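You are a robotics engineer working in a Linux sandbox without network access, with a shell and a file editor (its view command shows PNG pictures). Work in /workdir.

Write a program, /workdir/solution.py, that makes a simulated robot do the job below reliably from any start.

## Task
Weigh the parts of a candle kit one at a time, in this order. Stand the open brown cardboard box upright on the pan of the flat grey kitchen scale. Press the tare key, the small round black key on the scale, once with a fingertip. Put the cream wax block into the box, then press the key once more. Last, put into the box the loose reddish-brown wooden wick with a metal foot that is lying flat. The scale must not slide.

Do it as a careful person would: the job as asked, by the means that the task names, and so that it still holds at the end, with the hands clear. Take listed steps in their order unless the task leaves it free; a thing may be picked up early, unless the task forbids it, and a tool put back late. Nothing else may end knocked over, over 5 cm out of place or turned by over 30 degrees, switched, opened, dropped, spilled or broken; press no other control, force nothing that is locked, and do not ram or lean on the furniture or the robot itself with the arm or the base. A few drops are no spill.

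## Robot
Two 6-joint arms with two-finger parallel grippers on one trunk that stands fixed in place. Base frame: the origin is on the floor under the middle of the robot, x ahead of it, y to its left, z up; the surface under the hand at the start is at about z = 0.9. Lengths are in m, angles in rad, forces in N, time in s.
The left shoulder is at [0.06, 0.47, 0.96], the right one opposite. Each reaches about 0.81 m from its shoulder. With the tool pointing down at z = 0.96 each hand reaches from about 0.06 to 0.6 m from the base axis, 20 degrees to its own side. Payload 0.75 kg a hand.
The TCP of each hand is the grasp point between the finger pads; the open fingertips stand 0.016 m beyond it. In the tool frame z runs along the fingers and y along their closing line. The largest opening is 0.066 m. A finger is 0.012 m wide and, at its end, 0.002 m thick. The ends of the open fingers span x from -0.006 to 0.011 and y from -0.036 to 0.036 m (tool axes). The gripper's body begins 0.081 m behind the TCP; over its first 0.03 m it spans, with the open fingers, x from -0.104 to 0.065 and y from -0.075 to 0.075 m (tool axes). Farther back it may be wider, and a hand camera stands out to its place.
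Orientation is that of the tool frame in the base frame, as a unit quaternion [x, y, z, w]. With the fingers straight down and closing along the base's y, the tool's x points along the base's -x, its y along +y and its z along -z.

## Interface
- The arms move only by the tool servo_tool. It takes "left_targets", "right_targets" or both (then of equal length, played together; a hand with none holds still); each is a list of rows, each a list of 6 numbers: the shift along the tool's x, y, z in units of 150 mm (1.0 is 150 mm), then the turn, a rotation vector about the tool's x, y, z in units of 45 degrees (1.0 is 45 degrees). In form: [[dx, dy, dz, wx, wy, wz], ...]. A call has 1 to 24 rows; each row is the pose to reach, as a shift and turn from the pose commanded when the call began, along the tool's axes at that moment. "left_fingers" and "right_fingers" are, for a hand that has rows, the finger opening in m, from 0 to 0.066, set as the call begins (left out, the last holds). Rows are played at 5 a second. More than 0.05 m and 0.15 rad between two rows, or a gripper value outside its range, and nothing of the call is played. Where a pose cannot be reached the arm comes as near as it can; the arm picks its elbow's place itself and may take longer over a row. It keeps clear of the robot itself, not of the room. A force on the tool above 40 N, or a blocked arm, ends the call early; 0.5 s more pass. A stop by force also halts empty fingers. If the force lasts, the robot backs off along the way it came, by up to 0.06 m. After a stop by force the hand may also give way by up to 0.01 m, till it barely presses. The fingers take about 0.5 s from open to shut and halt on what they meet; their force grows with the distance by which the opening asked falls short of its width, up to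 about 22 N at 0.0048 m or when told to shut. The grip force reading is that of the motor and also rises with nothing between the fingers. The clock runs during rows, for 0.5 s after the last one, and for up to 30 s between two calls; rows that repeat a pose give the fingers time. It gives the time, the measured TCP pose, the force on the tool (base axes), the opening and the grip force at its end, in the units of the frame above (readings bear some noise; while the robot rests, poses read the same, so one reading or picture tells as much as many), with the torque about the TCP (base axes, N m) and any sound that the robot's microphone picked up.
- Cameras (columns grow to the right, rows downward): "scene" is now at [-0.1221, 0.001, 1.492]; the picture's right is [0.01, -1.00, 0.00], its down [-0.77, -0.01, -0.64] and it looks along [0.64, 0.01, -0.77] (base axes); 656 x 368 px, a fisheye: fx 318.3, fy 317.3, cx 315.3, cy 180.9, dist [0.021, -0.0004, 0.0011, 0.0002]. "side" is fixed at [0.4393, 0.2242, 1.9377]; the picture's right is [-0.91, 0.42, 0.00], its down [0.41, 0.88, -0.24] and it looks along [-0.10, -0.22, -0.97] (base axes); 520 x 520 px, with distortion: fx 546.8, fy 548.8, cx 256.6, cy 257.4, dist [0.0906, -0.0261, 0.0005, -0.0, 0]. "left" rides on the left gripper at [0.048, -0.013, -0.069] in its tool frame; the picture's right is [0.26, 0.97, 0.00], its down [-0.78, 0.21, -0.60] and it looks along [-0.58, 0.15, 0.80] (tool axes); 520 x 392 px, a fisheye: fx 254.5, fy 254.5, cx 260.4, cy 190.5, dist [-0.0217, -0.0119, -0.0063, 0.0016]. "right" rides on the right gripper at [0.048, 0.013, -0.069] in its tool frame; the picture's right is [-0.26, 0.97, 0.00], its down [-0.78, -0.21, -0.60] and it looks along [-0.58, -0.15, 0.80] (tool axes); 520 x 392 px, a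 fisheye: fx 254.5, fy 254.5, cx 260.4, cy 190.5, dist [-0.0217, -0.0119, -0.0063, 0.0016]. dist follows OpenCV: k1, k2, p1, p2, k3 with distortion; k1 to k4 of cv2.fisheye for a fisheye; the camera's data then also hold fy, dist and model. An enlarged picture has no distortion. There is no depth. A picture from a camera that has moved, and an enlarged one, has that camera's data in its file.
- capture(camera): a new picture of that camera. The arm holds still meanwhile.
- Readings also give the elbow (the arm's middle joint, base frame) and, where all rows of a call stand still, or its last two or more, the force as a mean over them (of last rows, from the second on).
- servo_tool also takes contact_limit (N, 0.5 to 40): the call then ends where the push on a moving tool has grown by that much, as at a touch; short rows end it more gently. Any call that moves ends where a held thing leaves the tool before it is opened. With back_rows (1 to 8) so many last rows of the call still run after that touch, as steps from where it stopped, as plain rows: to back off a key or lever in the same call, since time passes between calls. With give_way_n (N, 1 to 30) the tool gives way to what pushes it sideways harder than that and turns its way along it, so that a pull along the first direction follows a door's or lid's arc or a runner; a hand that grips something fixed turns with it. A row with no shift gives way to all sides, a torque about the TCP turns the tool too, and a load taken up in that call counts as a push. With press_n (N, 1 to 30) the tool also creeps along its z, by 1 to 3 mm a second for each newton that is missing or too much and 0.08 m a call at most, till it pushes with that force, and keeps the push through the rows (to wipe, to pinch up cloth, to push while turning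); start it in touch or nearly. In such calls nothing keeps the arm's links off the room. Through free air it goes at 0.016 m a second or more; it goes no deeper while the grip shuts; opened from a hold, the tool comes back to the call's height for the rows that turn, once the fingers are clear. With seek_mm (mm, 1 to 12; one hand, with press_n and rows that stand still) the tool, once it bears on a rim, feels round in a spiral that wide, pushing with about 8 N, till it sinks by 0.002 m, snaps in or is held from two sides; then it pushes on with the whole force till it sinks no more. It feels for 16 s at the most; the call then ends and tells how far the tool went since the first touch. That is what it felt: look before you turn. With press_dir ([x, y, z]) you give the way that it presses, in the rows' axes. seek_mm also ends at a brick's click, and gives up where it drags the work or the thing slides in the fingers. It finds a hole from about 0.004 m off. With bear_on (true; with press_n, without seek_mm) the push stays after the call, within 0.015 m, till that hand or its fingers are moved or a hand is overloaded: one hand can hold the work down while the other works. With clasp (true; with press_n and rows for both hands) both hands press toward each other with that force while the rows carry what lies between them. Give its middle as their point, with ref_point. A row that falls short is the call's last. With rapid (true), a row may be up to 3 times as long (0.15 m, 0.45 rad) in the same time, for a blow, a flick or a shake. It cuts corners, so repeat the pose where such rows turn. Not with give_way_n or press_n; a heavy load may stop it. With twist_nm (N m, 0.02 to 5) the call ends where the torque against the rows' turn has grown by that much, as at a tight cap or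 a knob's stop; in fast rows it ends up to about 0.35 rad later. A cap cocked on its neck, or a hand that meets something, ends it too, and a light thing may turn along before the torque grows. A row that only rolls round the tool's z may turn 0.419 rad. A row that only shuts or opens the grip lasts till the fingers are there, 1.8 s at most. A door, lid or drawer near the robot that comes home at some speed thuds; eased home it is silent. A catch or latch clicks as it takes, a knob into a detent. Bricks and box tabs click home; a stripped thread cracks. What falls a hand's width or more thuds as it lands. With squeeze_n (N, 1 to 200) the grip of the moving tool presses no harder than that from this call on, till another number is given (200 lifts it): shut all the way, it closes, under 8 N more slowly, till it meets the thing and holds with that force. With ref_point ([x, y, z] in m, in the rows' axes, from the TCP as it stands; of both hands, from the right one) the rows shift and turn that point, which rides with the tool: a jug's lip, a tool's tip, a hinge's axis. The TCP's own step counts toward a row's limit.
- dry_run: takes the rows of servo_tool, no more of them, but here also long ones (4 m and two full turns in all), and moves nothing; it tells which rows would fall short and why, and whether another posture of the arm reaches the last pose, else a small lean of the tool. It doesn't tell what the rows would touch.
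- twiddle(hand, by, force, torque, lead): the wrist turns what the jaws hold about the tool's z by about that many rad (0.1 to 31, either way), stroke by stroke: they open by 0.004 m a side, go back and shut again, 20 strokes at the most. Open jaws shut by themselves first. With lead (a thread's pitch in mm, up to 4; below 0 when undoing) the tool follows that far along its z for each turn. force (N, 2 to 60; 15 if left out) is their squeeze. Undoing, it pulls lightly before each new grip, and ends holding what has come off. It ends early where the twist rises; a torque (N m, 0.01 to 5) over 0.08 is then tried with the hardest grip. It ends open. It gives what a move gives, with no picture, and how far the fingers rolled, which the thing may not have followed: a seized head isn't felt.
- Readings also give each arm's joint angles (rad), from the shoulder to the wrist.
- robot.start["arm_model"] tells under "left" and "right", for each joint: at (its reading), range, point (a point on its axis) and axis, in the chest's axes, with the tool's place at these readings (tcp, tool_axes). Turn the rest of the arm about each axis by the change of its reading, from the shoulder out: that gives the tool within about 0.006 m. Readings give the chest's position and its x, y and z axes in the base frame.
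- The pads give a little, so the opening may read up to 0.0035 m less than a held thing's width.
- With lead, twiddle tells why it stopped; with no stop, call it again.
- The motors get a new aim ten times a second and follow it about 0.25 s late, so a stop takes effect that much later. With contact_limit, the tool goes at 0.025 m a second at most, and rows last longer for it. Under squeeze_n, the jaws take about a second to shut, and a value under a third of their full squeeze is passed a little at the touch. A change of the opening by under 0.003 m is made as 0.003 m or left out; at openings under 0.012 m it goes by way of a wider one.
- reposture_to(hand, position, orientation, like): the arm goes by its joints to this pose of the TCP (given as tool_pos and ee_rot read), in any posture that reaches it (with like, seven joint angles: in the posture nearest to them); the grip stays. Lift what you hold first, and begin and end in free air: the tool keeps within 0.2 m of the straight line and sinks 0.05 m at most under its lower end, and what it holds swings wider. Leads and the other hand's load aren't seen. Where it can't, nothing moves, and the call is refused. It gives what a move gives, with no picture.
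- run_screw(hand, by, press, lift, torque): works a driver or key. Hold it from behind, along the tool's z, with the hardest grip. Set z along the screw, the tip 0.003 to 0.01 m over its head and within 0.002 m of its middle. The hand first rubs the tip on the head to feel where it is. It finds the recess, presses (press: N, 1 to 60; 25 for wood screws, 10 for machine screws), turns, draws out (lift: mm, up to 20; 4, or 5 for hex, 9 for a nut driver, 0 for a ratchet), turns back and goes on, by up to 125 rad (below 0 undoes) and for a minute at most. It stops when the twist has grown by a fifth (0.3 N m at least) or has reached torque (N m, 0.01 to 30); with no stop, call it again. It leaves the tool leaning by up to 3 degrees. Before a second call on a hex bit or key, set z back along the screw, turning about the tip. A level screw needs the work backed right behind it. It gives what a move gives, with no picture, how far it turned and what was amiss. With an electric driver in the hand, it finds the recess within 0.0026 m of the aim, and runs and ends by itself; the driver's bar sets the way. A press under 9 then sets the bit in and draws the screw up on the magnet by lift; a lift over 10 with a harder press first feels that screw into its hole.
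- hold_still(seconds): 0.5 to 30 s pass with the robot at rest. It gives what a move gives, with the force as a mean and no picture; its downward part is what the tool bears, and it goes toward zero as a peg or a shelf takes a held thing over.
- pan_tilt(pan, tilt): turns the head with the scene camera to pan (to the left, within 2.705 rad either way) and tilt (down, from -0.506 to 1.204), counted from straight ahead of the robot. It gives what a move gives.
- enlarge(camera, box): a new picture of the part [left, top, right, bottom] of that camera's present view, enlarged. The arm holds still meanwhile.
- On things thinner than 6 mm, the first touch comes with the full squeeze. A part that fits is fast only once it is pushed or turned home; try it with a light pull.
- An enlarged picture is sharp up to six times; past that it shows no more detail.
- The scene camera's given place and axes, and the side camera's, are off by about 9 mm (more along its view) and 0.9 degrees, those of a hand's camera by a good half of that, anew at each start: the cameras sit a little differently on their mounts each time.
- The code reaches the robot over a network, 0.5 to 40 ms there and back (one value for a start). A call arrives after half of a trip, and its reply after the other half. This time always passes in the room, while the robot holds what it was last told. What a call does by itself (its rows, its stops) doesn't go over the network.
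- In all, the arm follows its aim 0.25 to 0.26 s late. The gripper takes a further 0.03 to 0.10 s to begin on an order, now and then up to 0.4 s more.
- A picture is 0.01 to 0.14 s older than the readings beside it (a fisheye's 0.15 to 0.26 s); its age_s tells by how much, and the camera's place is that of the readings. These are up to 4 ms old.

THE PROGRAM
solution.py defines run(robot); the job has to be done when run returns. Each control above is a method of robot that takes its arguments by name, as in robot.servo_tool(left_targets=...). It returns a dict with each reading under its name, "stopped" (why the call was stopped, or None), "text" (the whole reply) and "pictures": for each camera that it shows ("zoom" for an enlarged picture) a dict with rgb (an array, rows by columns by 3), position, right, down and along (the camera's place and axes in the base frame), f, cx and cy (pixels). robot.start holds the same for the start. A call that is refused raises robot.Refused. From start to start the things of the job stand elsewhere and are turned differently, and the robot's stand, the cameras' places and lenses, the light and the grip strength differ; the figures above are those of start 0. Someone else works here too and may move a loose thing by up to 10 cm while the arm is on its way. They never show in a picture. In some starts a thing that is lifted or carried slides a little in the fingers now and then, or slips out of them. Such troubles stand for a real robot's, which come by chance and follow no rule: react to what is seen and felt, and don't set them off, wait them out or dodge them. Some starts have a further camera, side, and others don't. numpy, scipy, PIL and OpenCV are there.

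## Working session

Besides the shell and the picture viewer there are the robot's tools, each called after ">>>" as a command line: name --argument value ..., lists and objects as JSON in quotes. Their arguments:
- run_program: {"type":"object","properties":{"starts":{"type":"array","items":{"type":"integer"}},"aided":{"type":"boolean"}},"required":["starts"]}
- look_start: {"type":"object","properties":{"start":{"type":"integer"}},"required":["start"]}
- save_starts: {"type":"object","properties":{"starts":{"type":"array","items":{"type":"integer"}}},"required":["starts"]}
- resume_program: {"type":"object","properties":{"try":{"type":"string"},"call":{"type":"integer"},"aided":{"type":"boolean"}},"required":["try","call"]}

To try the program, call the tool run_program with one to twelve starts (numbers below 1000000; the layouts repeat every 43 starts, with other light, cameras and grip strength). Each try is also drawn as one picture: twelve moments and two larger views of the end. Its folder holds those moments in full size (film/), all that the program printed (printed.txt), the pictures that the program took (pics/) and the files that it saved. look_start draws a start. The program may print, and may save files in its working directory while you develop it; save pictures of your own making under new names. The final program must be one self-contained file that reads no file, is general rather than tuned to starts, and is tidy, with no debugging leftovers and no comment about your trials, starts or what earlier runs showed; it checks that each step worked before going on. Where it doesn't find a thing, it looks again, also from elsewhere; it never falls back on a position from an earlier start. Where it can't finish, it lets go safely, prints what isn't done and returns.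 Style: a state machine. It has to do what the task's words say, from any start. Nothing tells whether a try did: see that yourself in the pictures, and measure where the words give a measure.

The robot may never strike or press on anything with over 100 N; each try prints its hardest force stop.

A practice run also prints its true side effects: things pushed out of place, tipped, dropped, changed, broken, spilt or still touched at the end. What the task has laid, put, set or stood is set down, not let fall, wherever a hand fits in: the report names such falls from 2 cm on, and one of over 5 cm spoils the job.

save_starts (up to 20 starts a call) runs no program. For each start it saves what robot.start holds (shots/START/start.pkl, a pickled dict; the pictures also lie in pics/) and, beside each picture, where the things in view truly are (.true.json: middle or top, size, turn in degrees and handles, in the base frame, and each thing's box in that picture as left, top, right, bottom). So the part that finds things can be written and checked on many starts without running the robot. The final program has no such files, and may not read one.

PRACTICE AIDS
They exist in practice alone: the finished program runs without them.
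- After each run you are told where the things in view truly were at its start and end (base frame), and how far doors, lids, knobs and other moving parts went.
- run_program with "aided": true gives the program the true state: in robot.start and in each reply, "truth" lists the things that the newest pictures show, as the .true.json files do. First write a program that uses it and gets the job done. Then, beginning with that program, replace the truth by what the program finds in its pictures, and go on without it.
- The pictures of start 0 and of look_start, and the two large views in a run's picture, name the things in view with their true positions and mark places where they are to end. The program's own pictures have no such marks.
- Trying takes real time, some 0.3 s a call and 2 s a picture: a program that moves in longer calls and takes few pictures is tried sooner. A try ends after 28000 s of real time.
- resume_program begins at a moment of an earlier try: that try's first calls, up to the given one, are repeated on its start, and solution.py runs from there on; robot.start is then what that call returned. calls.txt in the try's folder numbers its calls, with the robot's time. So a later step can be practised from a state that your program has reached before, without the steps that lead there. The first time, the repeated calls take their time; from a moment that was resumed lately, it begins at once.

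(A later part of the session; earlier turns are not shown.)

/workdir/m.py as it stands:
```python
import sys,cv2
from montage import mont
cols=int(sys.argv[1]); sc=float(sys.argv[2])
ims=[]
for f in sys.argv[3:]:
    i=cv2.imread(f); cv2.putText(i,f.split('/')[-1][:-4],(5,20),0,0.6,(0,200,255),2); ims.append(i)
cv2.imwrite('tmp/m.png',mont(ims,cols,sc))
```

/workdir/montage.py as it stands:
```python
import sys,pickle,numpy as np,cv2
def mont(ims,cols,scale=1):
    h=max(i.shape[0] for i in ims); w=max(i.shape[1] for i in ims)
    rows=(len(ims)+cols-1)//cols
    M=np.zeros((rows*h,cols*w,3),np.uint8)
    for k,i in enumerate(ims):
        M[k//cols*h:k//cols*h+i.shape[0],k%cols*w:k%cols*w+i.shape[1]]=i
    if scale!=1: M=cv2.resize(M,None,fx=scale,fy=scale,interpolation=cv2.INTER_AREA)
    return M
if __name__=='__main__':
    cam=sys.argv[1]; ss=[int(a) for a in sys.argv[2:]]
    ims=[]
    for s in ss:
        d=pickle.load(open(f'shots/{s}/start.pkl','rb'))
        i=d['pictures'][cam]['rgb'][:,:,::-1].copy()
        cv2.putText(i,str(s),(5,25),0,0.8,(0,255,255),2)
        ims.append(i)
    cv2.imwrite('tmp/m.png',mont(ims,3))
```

View /workdir/tmp/m.png

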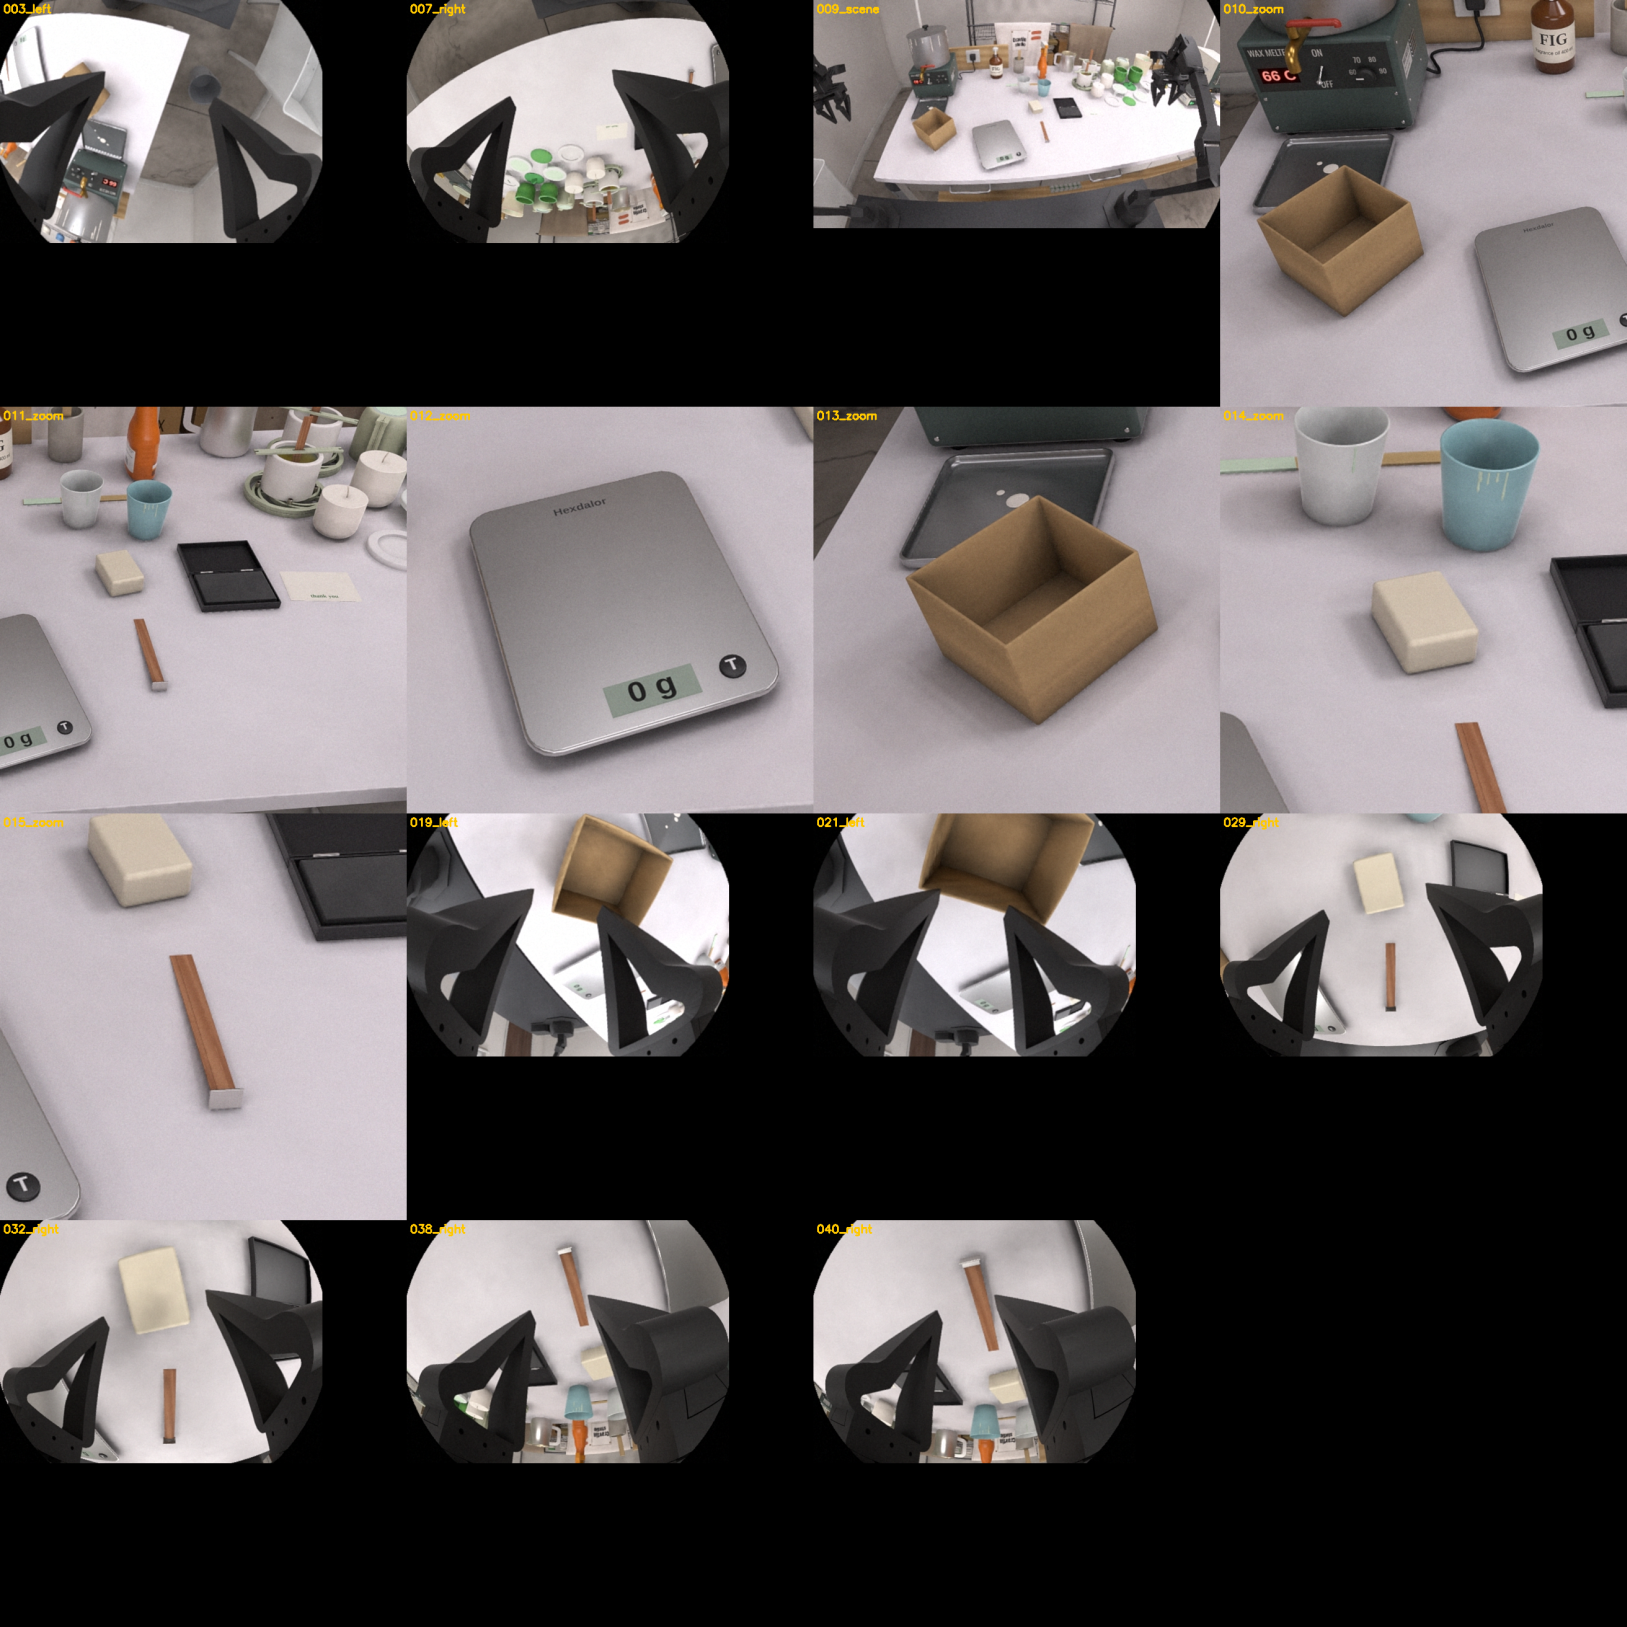

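```bash
cd /workdir && df -h . | tail -1 && sed -i "s/; print('sync'.*$//" dev/x_drv.py && cat dev/p1_geometry.py dev/p4_planner.py dev/x_drv.py dev/x_data.py > solution.py
```

```text
/dev/vda        252G  1.9G   80G   3% /
```

>>> run_program --starts '[46,48,49,50,56,58,60,63,66,71,80,82]' --aided true

```text
start 46: the program ran to its end; ended at 56 s after 35 calls; force stops 0; side effects: none; picture: runs/007_start46/film.png
truly, at the start (base frame, m): open gift box middle [0.331, 0.146, 0.945], turned 72.0 degrees; kitchen scale pan top [0.636, -0.045, 0.918], turned -99.0 degrees; kitchen scale tare button middle [0.524, -0.082, 0.919], slid to -0.0 (shut 0.0, open 0.002); wax block middle [0.61, -0.229, 0.914], turned 98.0 degrees; spare wooden wick middle [0.444, -0.25, 0.904], turned -90.0 degrees; kitchen scale middle [0.618, -0.042, 0.909], turned -99.0 degrees; wax tap middle [0.67, 0.258, 1.118], turned to 0.0 degrees (shut 0.0, open 90.0); wick drawer middle [0.453, 0.07, 0.775], slid to 0.0 (shut 0.0, open 0.36)
truly, at the end (base frame, m): open gift box middle [0.331, 0.146, 0.945], turned 72.0 degrees; kitchen scale pan top [0.636, -0.045, 0.918], turned -99.0 degrees; kitchen scale tare button middle [0.524, -0.082, 0.919], slid to -0.0 (shut 0.0, open 0.002); wax block middle [0.61, -0.229, 0.914], turned 98.0 degrees; spare wooden wick middle [0.444, -0.25, 0.904], turned -90.0 degrees; kitchen scale middle [0.618, -0.042, 0.909], turned -99.0 degrees; ink pad middle [0.549, -0.395, 0.907], turned -90.0 degrees; ink pad lid middle [0.622, -0.395, 0.903], turned to 180.0 degrees (shut 0.0, open 180.0); thank-you card middle [0.555, -0.525, 0.9], turned -96.0 degrees; mixing cup middle [0.71, -0.3, 0.938], turned -90.0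 degrees; mixing cup middle [0.75, -0.2, 0.938], turned -90.0 degrees
truly, parts that move: kitchen scale tare button slides from 0 (shut) to 2 (open) mm: -0 at the start, -0 to -0 on the way, -0 at the end; wax tap turns from 0 (shut) to 90 (open) degrees: 0 at the start, 0 to 0 on the way, 0 at the end; wick drawer slides from 0 (shut) to 360 (open) mm: 0 at the start, 0 to 0 on the way, 0 at the end; melter heat dial turns from 0 (shut) to 180 (open) degrees: 0 at the start, 0 to 0 on the way, 0 at the end; ink pad lid turns from 0 (shut) to 180 (open) degrees: 180 at the start, 180 to 180 on the way, 180 at the end; small spray bottle trigger turns from 0 (shut) to 20 (open) degrees: -0 at the start, -0 to -0 on the way, -0 at the end; fragrance pump slides from 0 (shut) to 13 (open) mm: -0 at the start, -0 to -0 on the way, -0 at the end; mould drawer slides from 0 (shut) to 360 (open) mm: 0 at the start, 0 to 0 on the way, 0 at the end

start 48: the program ran to its end; ended at 56 s after 35 calls; force stops 0; side effects: none; picture: runs/007_start48/film.png
truly, at the start (base frame, m): open gift box middle [0.516, 0.192, 0.945], turned -100.0 degrees; kitchen scale pan top [0.508, 0.02, 0.918], turned -90.0 degrees; kitchen scale tare button middle [0.404, -0.035, 0.919], slid to -0.0 (shut 0.0, open 0.002); wax block middle [0.44, -0.233, 0.914], turned -125.0 degrees; spare wooden wick middle [0.444, -0.15, 0.904], turned -90.0 degrees; kitchen scale middle [0.49, 0.02, 0.909], turned -90.0 degrees; ink pad middle [0.549, -0.295, 0.907], turned -90.0 degrees; wick drawer middle [0.453, 0.17, 0.775], slid to 0.0 (shut 0.0, open 0.36)
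truly, at the end (base frame, m): open gift box middle [0.516, 0.192, 0.945], turned -100.0 degrees; kitchen scale pan top [0.508, 0.02, 0.918], turned -90.0 degrees; kitchen scale tare button middle [0.404, -0.035, 0.919], slid to -0.0 (shut 0.0, open 0.002); wax block middle [0.386, -0.232, 0.914], turned -130.0 degrees; spare wooden wick middle [0.444, -0.15, 0.904], turned -90.0 degrees; kitchen scale middle [0.49, 0.02, 0.909], turned -90.0 degrees; ink pad middle [0.549, -0.295, 0.907], turned -90.0 degrees; ink pad lid middle [0.622, -0.295, 0.903], turned to 180.0 degrees (shut 0.0, open 180.0); thank-you card middle [0.555, -0.425, 0.9], turned -96.0 degrees; mixing cup middle [0.71, -0.2, 0.938], turned -90.0 degrees; wax tap middle [0.67, 0.357, 1.118], turned to 0.0 degrees (shut 0.0, open 90.0)
truly, parts that move: kitchen scale tare button slides from 0 (shut) to 2 (open) mm: -0 at the start, -0 to -0 on the way, -0 at the end; wick drawer slides from 0 (shut) to 360 (open) mm: 0 at the start, 0 to 0 on the way, 0 at the end; wax tap turns from 0 (shut) to 90 (open) degrees: 0 at the start, 0 to 0 on the way, 0 at the end; melter heat dial turns from 0 (shut) to 180 (open) degrees: 0 at the start, 0 to 0 on the way, 0 at the end; melter switch turns from 0 (shut) to 50 (open) degrees: -0 at the start, -0 to -0 on the way, -0 at the end; fragrance pump slides from 0 (shut) to 13 (open) mm: -0 at the start, -0 to -0 on the way, -0 at the end; ink pad lid turns from 0 (shut) to 180 (open) degrees: 180 at the start, 180 to 180 on the way, 180 at the end; mould drawer slides from 0 (shut) to 360 (open) mm: 0 at the start, 0 to 0 on the way, 0 at the end

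start 49: the program ran to its end; ended at 54 s after 34 calls; force stops 0; side effects: none; picture: runs/007_start49/film.png
truly, at the start (base frame, m): open gift box middle [0.347, 0.111, 0.945], turned 97.0 degrees; kitchen scale pan top [0.38, -0.094, 0.918], turned 105.0 degrees; kitchen scale tare button middle [0.465, -0.013, 0.919], slid to -0.0 (shut 0.0, open 0.002); wax block middle [0.566, -0.274, 0.914], turned -87.0 degrees; spare wooden wick middle [0.444, -0.3, 0.904], turned -90.0 degrees; kitchen scale middle [0.397, -0.089, 0.909], turned 105.0 degrees
truly, at the end (base frame, m): open gift box middle [0.347, 0.111, 0.945], turned 97.0 degrees; kitchen scale pan top [0.38, -0.094, 0.918], turned 105.0 degrees; kitchen scale tare button middle [0.465, -0.013, 0.919], slid to -0.0 (shut 0.0, open 0.002); wax block middle [0.566, -0.274, 0.914], turned -87.0 degrees; spare wooden wick middle [0.444, -0.3, 0.904], turned -90.0 degrees; kitchen scale middle [0.397, -0.089, 0.909], turned 105.0 degrees; ink pad middle [0.549, -0.445, 0.907], turned -90.0 degrees; ink pad lid middle [0.622, -0.445, 0.903], turned to 180.0 degrees (shut 0.0, open 180.0); mixing cup middle [0.71, -0.35, 0.938], turned -90.0 degrees; thank-you card middle [0.555, -0.575, 0.9], turned -96.0 degrees; mixing cup middle [0.75, -0.25, 0.938], turned -90.0 degrees
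truly, parts that move: kitchen scale tare button slides from 0 (shut) to 2 (open) mm: -0 at the start, -0 to -0 on the way, -0 at the end; wick drawer slides from 0 (shut) to 360 (open) mm: 0 at the start, 0 to 0 on the way, 0 at the end; wax tap turns from 0 (shut) to 90 (open) degrees: 0 at the start, 0 to 0 on the way, 0 at the end; melter heat dial turns from 0 (shut) to 180 (open) degrees: 0 at the start, 0 to 0 on the way, 0 at the end; ink pad lid turns from 0 (shut) to 180 (open) degrees: 180 at the start, 180 to 180 on the way, 180 at the end; small spray bottle trigger turns from 0 (shut) to 20 (open) degrees: -0 at the start, -0 to -0 on the way, -0 at the end; fragrance pump slides from 0 (shut) to 13 (open) mm: -0 at the start, -0 to -0 on the way, -0 at the end; fourth pin of the small stand slides from -10 (shut) to 15 (open) mm: 0 at the start, 0 to 0 on the way, 0 at the end

start 50: the program ran to its end; ended at 43 s after 33 calls; force stops 0; side effects: none; picture: runs/007_start50/film.png
truly, at the start (base frame, m): open gift box middle [0.364, 0.018, 0.945], turned 35.0 degrees; kitchen scale pan top [0.501, -0.249, 0.918], turned 92.0 degrees; kitchen scale tare button middle [0.603, -0.191, 0.919], slid to -0.0 (shut 0.0, open 0.002); wax block middle [0.572, -0.409, 0.914], turned -145.0 degrees; spare wooden wick middle [0.444, -0.4, 0.904], turned -90.0 degrees; kitchen scale middle [0.519, -0.248, 0.909], turned 92.0 degrees
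truly, at the end (base frame, m): open gift box middle [0.364, 0.018, 0.945], turned 35.0 degrees; kitchen scale pan top [0.501, -0.249, 0.918], turned 92.0 degrees; kitchen scale tare button middle [0.603, -0.191, 0.919], slid to -0.0 (shut 0.0, open 0.002); wax block middle [0.572, -0.409, 0.914], turned -145.0 degrees; spare wooden wick middle [0.444, -0.4, 0.904], turned -90.0 degrees; kitchen scale middle [0.519, -0.248, 0.909], turned 92.0 degrees; ink pad middle [0.549, -0.545, 0.907], turned -90.0 degrees; ink pad lid middle [0.622, -0.545, 0.903], turned to 180.0 degrees (shut 0.0, open 180.0); mixing cup middle [0.71, -0.45, 0.938], turned -90.0 degrees; thank-you card middle [0.555, -0.675, 0.9], turned -96.0 degrees; mixing cup middle [0.75, -0.35, 0.938], turned -90.0 degrees; mould drawer middle [0.453, -0.66, 0.775], slid to 0.0 (shut 0.0, open 0.36)
truly, parts that move: kitchen scale tare button slides from 0 (shut) to 2 (open) mm: -0 at the start, -0 to -0 on the way, -0 at the end; wick drawer slides from 0 (shut) to 360 (open) mm: 0 at the start, 0 to 0 on the way, 0 at the end; wax tap turns from 0 (shut) to 90 (open) degrees: 0 at the start, 0 to 0 on the way, 0 at the end; melter heat dial turns from 0 (shut) to 180 (open) degrees: 0 at the start, 0 to 0 on the way, 0 at the end; melter switch turns from 0 (shut) to 50 (open) degrees: -0 at the start, -0 to -0 on the way, -0 at the end; ink pad lid turns from 0 (shut) to 180 (open) degrees: 180 at the start, 180 to 180 on the way, 180 at the end; small spray bottle trigger turns from 0 (shut) to 20 (open) degrees: -0 at the start, -0 to -0 on the way, -0 at the end; fragrance pump slides from 0 (shut) to 13 (open) mm: -0 at the start, -0 to -0 on the way, -0 at the end

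start 56: the program ran to its end; ended at 58 s after 36 calls; force stops 0; side effects: none; picture: runs/007_start56/film.png
truly, at the start (base frame, m): open gift box middle [0.471, 0.246, 0.945], turned -92.0 degrees; kitchen scale pan top [0.461, -0.028, 0.918], turned -6.0 degrees; kitchen scale tare button middle [0.505, -0.137, 0.919], slid to -0.0 (shut 0.0, open 0.002); wax block middle [0.611, -0.173, 0.914], turned 142.0 degrees; spare wooden wick middle [0.444, -0.2, 0.904], turned -90.0 degrees; kitchen scale middle [0.459, -0.046, 0.909], turned -6.0 degrees; wick drawer middle [0.453, 0.12, 0.775], slid to 0.0 (shut 0.0, open 0.36)
truly, at the end (base frame, m): open gift box middle [0.471, 0.246, 0.945], turned -92.0 degrees; kitchen scale pan top [0.461, -0.028, 0.918], turned -6.0 degrees; kitchen scale tare button middle [0.505, -0.137, 0.919], slid to -0.0 (shut 0.0, open 0.002); wax block middle [0.611, -0.173, 0.914], turned 142.0 degrees; spare wooden wick middle [0.444, -0.2, 0.904], turned -90.0 degrees; kitchen scale middle [0.459, -0.046, 0.909], turned -6.0 degrees; ink pad middle [0.549, -0.345, 0.907], turned -90.0 degrees; ink pad lid middle [0.622, -0.345, 0.903], turned to 180.0 degrees (shut 0.0, open 180.0); thank-you card middle [0.555, -0.475, 0.9], turned -96.0 degrees; mixing cup middle [0.71, -0.25, 0.938], turned -90.0 degrees
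truly, parts that move: kitchen scale tare button slides from 0 (shut) to 2 (open) mm: -0 at the start, -0 to -0 on the way, -0 at the end; wick drawer slides from 0 (shut) to 360 (open) mm: 0 at the start, 0 to 0 on the way, 0 at the end; wax tap turns from 0 (shut) to 90 (open) degrees: 0 at the start, 0 to 0 on the way, 0 at the end; melter switch turns from 0 (shut) to 50 (open) degrees: -0 at the start, -0 to -0 on the way, -0 at the end; melter heat dial turns from 0 (shut) to 180 (open) degrees: 0 at the start, 0 to 0 on the way, 0 at the end; ink pad lid turns from 0 (shut) to 180 (open) degrees: 180 at the start, 180 to 180 on the way, 180 at the end; small spray bottle trigger turns from 0 (shut) to 20 (open) degrees: -0 at the start, -0 to -0 on the way, -0 at the end; fragrance pump slides from 0 (shut) to 13 (open) mm: -0 at the start, -0 to -0 on the way, -0 at the end

start 58: the program ran to its end; ended at 41 s after 33 calls; force stops 0; side effects: none; picture: runs/007_start58/film.png
truly, at the start (base frame, m): open gift box middle [0.438, 0.278, 0.945], turned 123.0 degrees; kitchen scale pan top [0.348, 0.051, 0.918], turned 70.0 degrees; kitchen scale tare button middle [0.465, 0.068, 0.919], slid to -0.0 (shut 0.0, open 0.002); wax block middle [0.46, -0.187, 0.914], turned 166.0 degrees; spare wooden wick middle [0.444, -0.1, 0.904], turned -90.0 degrees; kitchen scale middle [0.365, 0.045, 0.909], turned 70.0 degrees; thank-you card middle [0.555, -0.375, 0.9], turned -96.0 degrees; small flat lid mould middle [0.623, -0.53, 0.905], turned -90.0 degrees; ink pad middle [0.549, -0.245, 0.907], turned -90.0 degrees; mould drawer middle [0.453, -0.36, 0.775], slid to 0.0 (shut 0.0, open 0.36); wick drawer middle [0.453, 0.22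, 0.775], slid to 0.0 (shut 0.0, open 0.36); wax tap middle [0.67, 0.408, 1.118], turned to 0.0 degrees (shut 0.0, open 90.0); flat pot lid middle [0.618, -0.645, 0.903], turned -90.0 degrees; small candle middle [0.688, -0.453, 0.933], turned 10.0 degrees
truly, at the end (base frame, m): open gift box middle [0.438, 0.278, 0.945], turned 123.0 degrees; kitchen scale pan top [0.348, 0.051, 0.918], turned 70.0 degrees; kitchen scale tare button middle [0.465, 0.068, 0.919], slid to -0.0 (shut 0.0, open 0.002); wax block middle [0.46, -0.187, 0.914], turned 166.0 degrees; spare wooden wick middle [0.444, -0.1, 0.904], turned -90.0 degrees; kitchen scale middle [0.365, 0.045, 0.909], turned 70.0 degrees; ink pad middle [0.549, -0.245, 0.907], turned -90.0 degrees; ink pad lid middle [0.622, -0.245, 0.903], turned to 180.0 degrees (shut 0.0, open 180.0); thank-you card middle [0.555, -0.375, 0.9], turned -96.0 degrees; mixing cup middle [0.71, -0.15, 0.938], turned -90.0 degrees; wax tap middle [0.67, 0.408, 1.118], turned to 0.0 degrees (shut 0.0, open 90.0); mixing cup middle [0.75, -0.05, 0.938], turned -90.0 degrees
truly, parts that move: kitchen scale tare button slides from 0 (shut) to 2 (open) mm: -0 at the start, -0 to -0 on the way, -0 at the end; mould drawer slides from 0 (shut) to 360 (open) mm: 0 at the start, 0 to 0 on the way, 0 at the end; wick drawer slides from 0 (shut) to 360 (open) mm: 0 at the start, 0 to 0 on the way, 0 at the end; wax tap turns from 0 (shut) to 90 (open) degrees: 0 at the start, 0 to 0 on the way, 0 at the end; melter heat dial turns from 0 (shut) to 180 (open) degrees: 0 at the start, 0 to 0 on the way, 0 at the end; melter switch turns from 0 (shut) to 50 (open) degrees: -0 at the start, -0 to -0 on the way, -0 at the end; ink pad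 lid turns from 0 (shut) to 180 (open) degrees: 180 at the start, 180 to 180 on the way, 180 at the end; small spray bottle trigger turns from 0 (shut) to 20 (open) degrees: -0 at the start, -0 to -0 on the way, -0 at the end

start 60: the program ran to its end; ended at 43 s after 33 calls; force stops 0; side effects: none; picture: runs/007_start60/film.png
truly, at the start (base frame, m): open gift box middle [0.373, 0.23, 0.945], turned 11.0 degrees; kitchen scale pan top [0.604, 0.019, 0.918], turned 161.0 degrees; kitchen scale tare button middle [0.587, 0.135, 0.919], slid to -0.0 (shut 0.0, open 0.002); wax block middle [0.578, -0.221, 0.914], turned 176.0 degrees; spare wooden wick middle [0.444, -0.2, 0.904], turned -90.0 degrees; kitchen scale middle [0.61, 0.036, 0.909], turned 161.0 degrees; thank-you card middle [0.555, -0.475, 0.9], turned -96.0 degrees; ink pad middle [0.549, -0.345, 0.907], turned -90.0 degrees; wax tap middle [0.67, 0.308, 1.118], turned to 0.0 degrees (shut 0.0, open 90.0); mould drawer middle [0.453, -0.46, 0.775], slid to 0.0 (shut 0.0, open 0.36); ink pad lid middle [0.622, -0.345, 0.903], turned to 180.0 degrees (shut 0.0, open 180.0); wick drawer middle [0.453, 0.12, 0.775], slid to 0.0 (shut 0.0, open 0.36); small flat lid mould middle [0.623, -0.63, 0.905], turned -90.0 degrees; melter heat dial middle [0.712, 0.266, 1.015], turned to 0.0 degrees (shut 0.0, open 180.0); wax drip tray middle [0.63, 0.33, 0.906], turned -90.0 degrees
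truly, at the end (base frame, m): open gift box middle [0.373, 0.23, 0.945], turned 11.0 degrees; kitchen scale pan top [0.604, 0.019, 0.918], turned 161.0 degrees; kitchen scale tare button middle [0.587, 0.135, 0.919], slid to -0.0 (shut 0.0, open 0.002); wax block middle [0.654, -0.165, 0.914], turned 169.0 degrees; spare wooden wick middle [0.444, -0.2, 0.904], turned -90.0 degrees; kitchen scale middle [0.61, 0.036, 0.909], turned 161.0 degrees; ink pad middle [0.549, -0.345, 0.907], turned -90.0 degrees; ink pad lid middle [0.622, -0.345, 0.903], turned to 180.0 degrees (shut 0.0, open 180.0); thank-you card middle [0.555, -0.475, 0.9], turned -96.0 degrees; mixing cup middle [0.71, -0.25, 0.938], turned -90.0 degrees; mould drawer middle [0.453, -0.46, 0.775], slid to 0.0 (shut 0.0, open 0.36)
truly, parts that move: kitchen scale tare button slides from 0 (shut) to 2 (open) mm: -0 at the start, -0 to -0 on the way, -0 at the end; wax tap turns from 0 (shut) to 90 (open) degrees: 0 at the start, 0 to 0 on the way, 0 at the end; mould drawer slides from 0 (shut) to 360 (open) mm: 0 at the start, 0 to 0 on the way, 0 at the end; ink pad lid turns from 0 (shut) to 180 (open) degrees: 180 at the start, 180 to 180 on the way, 180 at the end; wick drawer slides from 0 (shut) to 360 (open) mm: 0 at the start, 0 to 0 on the way, 0 at the end; melter heat dial turns from 0 (shut) to 180 (open) degrees: 0 at the start, 0 to 0 on the way, 0 at the end; melter switch turns from 0 (shut) to 50 (open) degrees: -0 at the start, -0 to -0 on the way, -0 at the end; small spray bottle trigger turns from 0 (shut) to 20 (open) degrees: -0 at the start, -0 to -0 on the way, -0 at the end

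start 63: the program ran to its end; ended at 44 s after 33 calls; force stops 0; side effects: none; picture: runs/007_start63/film.png
truly, at the start (base frame, m): open gift box middle [0.454, -0.041, 0.945], turned -34.0 degrees; kitchen scale pan top [0.628, -0.242, 0.918], turned -7.0 degrees; kitchen scale tare button middle [0.67, -0.352, 0.919], slid to -0.0 (shut 0.0, open 0.002); wax block middle [0.512, -0.523, 0.914], turned -97.0 degrees; spare wooden wick middle [0.494, -0.45, 0.904], turned -90.0 degrees; kitchen scale middle [0.626, -0.26, 0.909], turned -7.0 degrees
truly, at the end (base frame, m): open gift box middle [0.454, -0.041, 0.945], turned -34.0 degrees; kitchen scale pan top [0.628, -0.242, 0.918], turned -7.0 degrees; kitchen scale tare button middle [0.67, -0.352, 0.919], slid to -0.0 (shut 0.0, open 0.002); wax block middle [0.512, -0.523, 0.914], turned -97.0 degrees; spare wooden wick middle [0.494, -0.45, 0.904], turned -90.0 degrees; kitchen scale middle [0.626, -0.26, 0.909], turned -7.0 degrees; ink pad middle [0.599, -0.595, 0.907], turned -90.0 degrees; ink pad lid middle [0.672, -0.595, 0.903], turned to 180.0 degrees (shut 0.0, open 180.0); mixing cup middle [0.76, -0.5, 0.938], turned -90.0 degrees; thank-you card middle [0.605, -0.725, 0.9], turned -96.0 degrees; mixing cup middle [0.8, -0.4, 0.938], turned -90.0 degrees
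truly, parts that move: kitchen scale tare button slides from 0 (shut) to 2 (open) mm: -0 at the start, -0 to -0 on the way, -0 at the end; wax tap turns from 0 (shut) to 90 (open) degrees: 0 at the start, 0 to 0 on the way, 0 at the end; melter heat dial turns from 0 (shut) to 180 (open) degrees: 0 at the start, 0 to 0 on the way, 0 at the end; wick drawer slides from 0 (shut) to 360 (open) mm: 0 at the start, 0 to 0 on the way, 0 at the end; melter switch turns from 0 (shut) to 50 (open) degrees: -0 at the start, -0 to -0 on the way, -0 at the end; ink pad lid turns from 0 (shut) to 180 (open) degrees: 180 at the start, 180 to 180 on the way, 180 at the end; mould drawer slides from 0 (shut) to 360 (open) mm: 0 at the start, 0 to 0 on the way, 0 at the end; small spray bottle trigger turns from 0 (shut) to 20 (open) degrees: -0 at the start, -0 to -0 on the way, -0 at the end

start 66: the program ran to its end; ended at 48 s after 33 calls; force stops 0; side effects: none; picture: runs/007_start66/film.png
truly, at the start (base frame, m): open gift box middle [0.407, 0.209, 0.945], turned 77.0 degrees; kitchen scale pan top [0.622, 0.062, 0.918], turned 107.0 degrees; kitchen scale tare button middle [0.705, 0.145, 0.919], slid to -0.0 (shut 0.0, open 0.002); wax block middle [0.659, -0.178, 0.914], turned 95.0 degrees; spare wooden wick middle [0.494, -0.15, 0.904], turned -90.0 degrees; kitchen scale middle [0.639, 0.067, 0.909], turned 107.0 degrees; thank-you card middle [0.605, -0.425, 0.9], turned -96.0 degrees; ink pad middle [0.599, -0.295, 0.907], turned -90.0 degrees; mould drawer middle [0.503, -0.41, 0.775], slid to 0.0 (shut 0.0, open 0.36)
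truly, at the end (base frame, m): open gift box middle [0.407, 0.209, 0.945], turned 77.0 degrees; kitchen scale pan top [0.622, 0.062, 0.918], turned 107.0 degrees; kitchen scale tare button middle [0.705, 0.145, 0.919], slid to -0.0 (shut 0.0, open 0.002); wax block middle [0.659, -0.178, 0.914], turned 95.0 degrees; spare wooden wick middle [0.494, -0.15, 0.904], turned -90.0 degrees; kitchen scale middle [0.639, 0.067, 0.909], turned 107.0 degrees; ink pad middle [0.599, -0.295, 0.907], turned -90.0 degrees; ink pad lid middle [0.672, -0.295, 0.903], turned to 180.0 degrees (shut 0.0, open 180.0); thank-you card middle [0.605, -0.425, 0.9], turned -96.0 degrees; mixing cup middle [0.76, -0.2, 0.938], turned -90.0 degrees
truly, parts that move: kitchen scale tare button slides from 0 (shut) to 2 (open) mm: -0 at the start, -0 to -0 on the way, -0 at the end; mould drawer slides from 0 (shut) to 360 (open) mm: 0 at the start, 0 to 0 on the way, 0 at the end; wax tap turns from 0 (shut) to 90 (open) degrees: 0 at the start, 0 to 0 on the way, 0 at the end; wick drawer slides from 0 (shut) to 360 (open) mm: 0 at the start, 0 to 0 on the way, 0 at the end; melter heat dial turns from 0 (shut) to 180 (open) degrees: 0 at the start, 0 to 0 on the way, 0 at the end; melter switch turns from 0 (shut) to 50 (open) degrees: -0 at the start, -0 to -0 on the way, -0 at the end; ink pad lid turns from 0 (shut) to 180 (open) degrees: 180 at the start, 180 to 180 on the way, 180 at the end; small spray bottle trigger turns from 0 (shut) to 20 (open) degrees: -0 at the start, -0 to -0 on the way, -0 at the end

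start 71: the program ran to its end; ended at 48 s after 35 calls; force stops 0; side effects: none; picture: runs/007_start71/film.png
truly, at the start (base frame, m): open gift box middle [0.404, 0.279, 0.945], turned -94.0 degrees; kitchen scale pan top [0.431, -0.017, 0.918], turned -93.0 degrees; kitchen scale tare button middle [0.324, -0.066, 0.919], slid to -0.0 (shut 0.0, open 0.002); wax block middle [0.458, -0.285, 0.914], turned 153.0 degrees; spare wooden wick middle [0.444, -0.2, 0.904], turned -90.0 degrees; kitchen scale middle [0.413, -0.016, 0.909], turned -93.0 degrees; thank-you card middle [0.555, -0.475, 0.9], turned -96.0 degrees; ink pad middle [0.549, -0.345, 0.907], turned -90.0 degrees; wax tap middle [0.67, 0.308, 1.118], turned to 0.0 degrees (shut 0.0, open 90.0); mould drawer middle [0.453, -0.46, 0.775], slid to 0.0 (shut 0.0, open 0.36); ink pad lid middle [0.622, -0.345, 0.903], turned to 180.0 degrees (shut 0.0, open 180.0); wick drawer middle [0.453, 0.12, 0.775], slid to 0.0 (shut 0.0, open 0.36); small flat lid mould middle [0.623, -0.63, 0.905], turned -90.0 degrees; melter heat dial middle [0.712, 0.266, 1.015], turned to 0.0 degrees (shut 0.0, open 180.0)
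truly, at the end (base frame, m): open gift box middle [0.404, 0.279, 0.945], turned -94.0 degrees; kitchen scale pan top [0.431, -0.017, 0.918], turned -93.0 degrees; kitchen scale tare button middle [0.324, -0.066, 0.919], slid to -0.0 (shut 0.0, open 0.002); wax block middle [0.458, -0.285, 0.914], turned 153.0 degrees; spare wooden wick middle [0.444, -0.2, 0.904], turned -90.0 degrees; kitchen scale middle [0.413, -0.016, 0.909], turned -93.0 degrees; ink pad middle [0.549, -0.345, 0.907], turned -90.0 degrees; ink pad lid middle [0.622, -0.345, 0.903], turned to 180.0 degrees (shut 0.0, open 180.0); mixing cup middle [0.71, -0.25, 0.938], turned -90.0 degrees; thank-you card middle [0.555, -0.475, 0.9], turned -96.0 degrees; mixing cup middle [0.75, -0.15, 0.938], turned -90.0 degrees
truly, parts that move: kitchen scale tare button slides from 0 (shut) to 2 (open) mm: -0 at the start, -0 to -0 on the way, -0 at the end; wax tap turns from 0 (shut) to 90 (open) degrees: 0 at the start, 0 to 0 on the way, 0 at the end; mould drawer slides from 0 (shut) to 360 (open) mm: 0 at the start, 0 to 0 on the way, 0 at the end; ink pad lid turns from 0 (shut) to 180 (open) degrees: 180 at the start, 180 to 180 on the way, 180 at the end; wick drawer slides from 0 (shut) to 360 (open) mm: 0 at the start, 0 to 0 on the way, 0 at the end; melter heat dial turns from 0 (shut) to 180 (open) degrees: 0 at the start, 0 to 0 on the way, 0 at the end; melter switch turns from 0 (shut) to 50 (open) degrees: -0 at the start, -0 to -0 on the way, -0 at the end; small spray bottle trigger turns from 0 (shut) to 20 (open) degrees: -0 at the start, -0 to -0 on the way, -0 at the end

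start 80: the program ran to its end; ended at 55 s after 35 calls; force stops 0; side effects: none; picture: runs/007_start80/film.png
truly, at the start (base frame, m): open gift box middle [0.466, 0.237, 0.945], turned -80.0 degrees; kitchen scale pan top [0.514, -0.01, 0.918], turned -95.0 degrees; kitchen scale tare button middle [0.406, -0.057, 0.919], slid to -0.0 (shut 0.0, open 0.002); wax block middle [0.708, -0.234, 0.914], turned -86.0 degrees; spare wooden wick middle [0.544, -0.2, 0.904], turned -90.0 degrees; kitchen scale middle [0.496, -0.009, 0.909], turned -95.0 degrees
truly, at the end (base frame, m): open gift box middle [0.466, 0.237, 0.945], turned -80.0 degrees; kitchen scale pan top [0.514, -0.01, 0.918], turned -95.0 degrees; kitchen scale tare button middle [0.406, -0.057, 0.919], slid to -0.0 (shut 0.0, open 0.002); wax block middle [0.708, -0.234, 0.914], turned -86.0 degrees; spare wooden wick middle [0.544, -0.2, 0.904], turned -90.0 degrees; kitchen scale middle [0.496, -0.009, 0.909], turned -95.0 degrees; ink pad middle [0.649, -0.345, 0.907], turned -90.0 degrees; ink pad lid middle [0.722, -0.345, 0.903], turned to 180.0 degrees (shut 0.0, open 180.0); thank-you card middle [0.655, -0.475, 0.9], turned -96.0 degrees; mixing cup middle [0.81, -0.25, 0.938], turned -90.0 degrees
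truly, parts that move: kitchen scale tare button slides from 0 (shut) to 2 (open) mm: -0 at the start, -0 to -0 on the way, -0 at the end; wax tap turns from 0 (shut) to 90 (open) degrees: 0 at the start, 0 to 0 on the way, 0 at the end; melter switch turns from 0 (shut) to 50 (open) degrees: -0 at the start, -0 to -0 on the way, -0 at the end; melter heat dial turns from 0 (shut) to 180 (open) degrees: 0 at the start, 0 to 0 on the way, 0 at the end; wick drawer slides from 0 (shut) to 360 (open) mm: 0 at the start, 0 to 0 on the way, 0 at the end; ink pad lid turns from 0 (shut) to 180 (open) degrees: 180 at the start, 180 to 180 on the way, 180 at the end; small spray bottle trigger turns from 0 (shut) to 20 (open) degrees: -0 at the start, -0 to -0 on the way, -0 at the end; mould drawer slides from 0 (shut) to 360 (open) mm: 0 at the start, 0 to 0 on the way, 0 at the end

start 82: the program ran to its end; ended at 46 s after 33 calls; force stops 0; side effects: none; picture: runs/007_start82/film.png
truly, at the start (base frame, m): open gift box middle [0.403, 0.277, 0.945], turned -80.0 degrees; kitchen scale pan top [0.464, 0.057, 0.918], turned 84.0 degrees; kitchen scale tare button middle [0.573, 0.101, 0.919], slid to -0.0 (shut 0.0, open 0.002); wax block middle [0.465, -0.177, 0.914], turned 90.0 degrees; spare wooden wick middle [0.444, -0.1, 0.904], turned -90.0 degrees; kitchen scale middle [0.482, 0.055, 0.909], turned 84.0 degrees; thank-you card middle [0.555, -0.375, 0.9], turned -96.0 degrees; small flat lid mould middle [0.623, -0.53, 0.905], turned -90.0 degrees; ink pad middle [0.549, -0.245, 0.907], turned -90.0 degrees; mould drawer middle [0.453, -0.36, 0.775], slid to 0.0 (shut 0.0, open 0.36); wax tap middle [0.67, 0.408, 1.118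], turned to 0.0 degrees (shut 0.0, open 90.0); wick drawer middle [0.453, 0.22, 0.775], slid to 0.0 (shut 0.0, open 0.36); flat pot lid middle [0.618, -0.645, 0.903], turned -90.0 degrees; small candle middle [0.688, -0.453, 0.933], turned 10.0 degrees
truly, at the end (base frame, m): open gift box middle [0.444, 0.333, 0.945], turned -79.0 degrees; kitchen scale pan top [0.464, 0.057, 0.918], turned 84.0 degrees; kitchen scale tare button middle [0.573, 0.101, 0.919], slid to -0.0 (shut 0.0, open 0.002); wax block middle [0.465, -0.177, 0.914], turned 90.0 degrees; spare wooden wick middle [0.444, -0.1, 0.904], turned -90.0 degrees; kitchen scale middle [0.482, 0.055, 0.909], turned 84.0 degrees; ink pad middle [0.549, -0.245, 0.907], turned -90.0 degrees; ink pad lid middle [0.622, -0.245, 0.903], turned to 180.0 degrees (shut 0.0, open 180.0); thank-you card middle [0.555, -0.375, 0.9], turned -96.0 degrees; mixing cup middle [0.71, -0.15, 0.938], turned -90.0 degrees; wax tap middle [0.67, 0.408, 1.118], turned to 0.0 degrees (shut 0.0, open 90.0); mixing cup middle [0.75, -0.05, 0.938], turned -90.0 degrees
truly, parts that move: kitchen scale tare button slides from 0 (shut) to 2 (open) mm: -0 at the start, -0 to -0 on the way, -0 at the end; mould drawer slides from 0 (shut) to 360 (open) mm: 0 at the start, 0 to 0 on the way, 0 at the end; wax tap turns from 0 (shut) to 90 (open) degrees: 0 at the start, 0 to 0 on the way, 0 at the end; wick drawer slides from 0 (shut) to 360 (open) mm: 0 at the start, 0 to 0 on the way, 0 at the end; melter heat dial turns from 0 (shut) to 180 (open) degrees: 0 at the start, 0 to 0 on the way, 0 at the end; melter switch turns from 0 (shut) to 50 (open) degrees: -0 at the start, -0 to -0 on the way, -0 at the end; ink pad lid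 turns from 0 (shut) to 180 (open) degrees: 180 at the start, 180 to 180 on the way, 180 at the end; small spray bottle trigger turns from 0 (shut) to 20 (open) degrees: -0 at the start, -0 to -0 on the way, -0 at the end
```

```bash
cd /workdir
python3 m.py 4 0.7 runs/00[67]*/pics/009_scene.png
```

```text
(no output)
```

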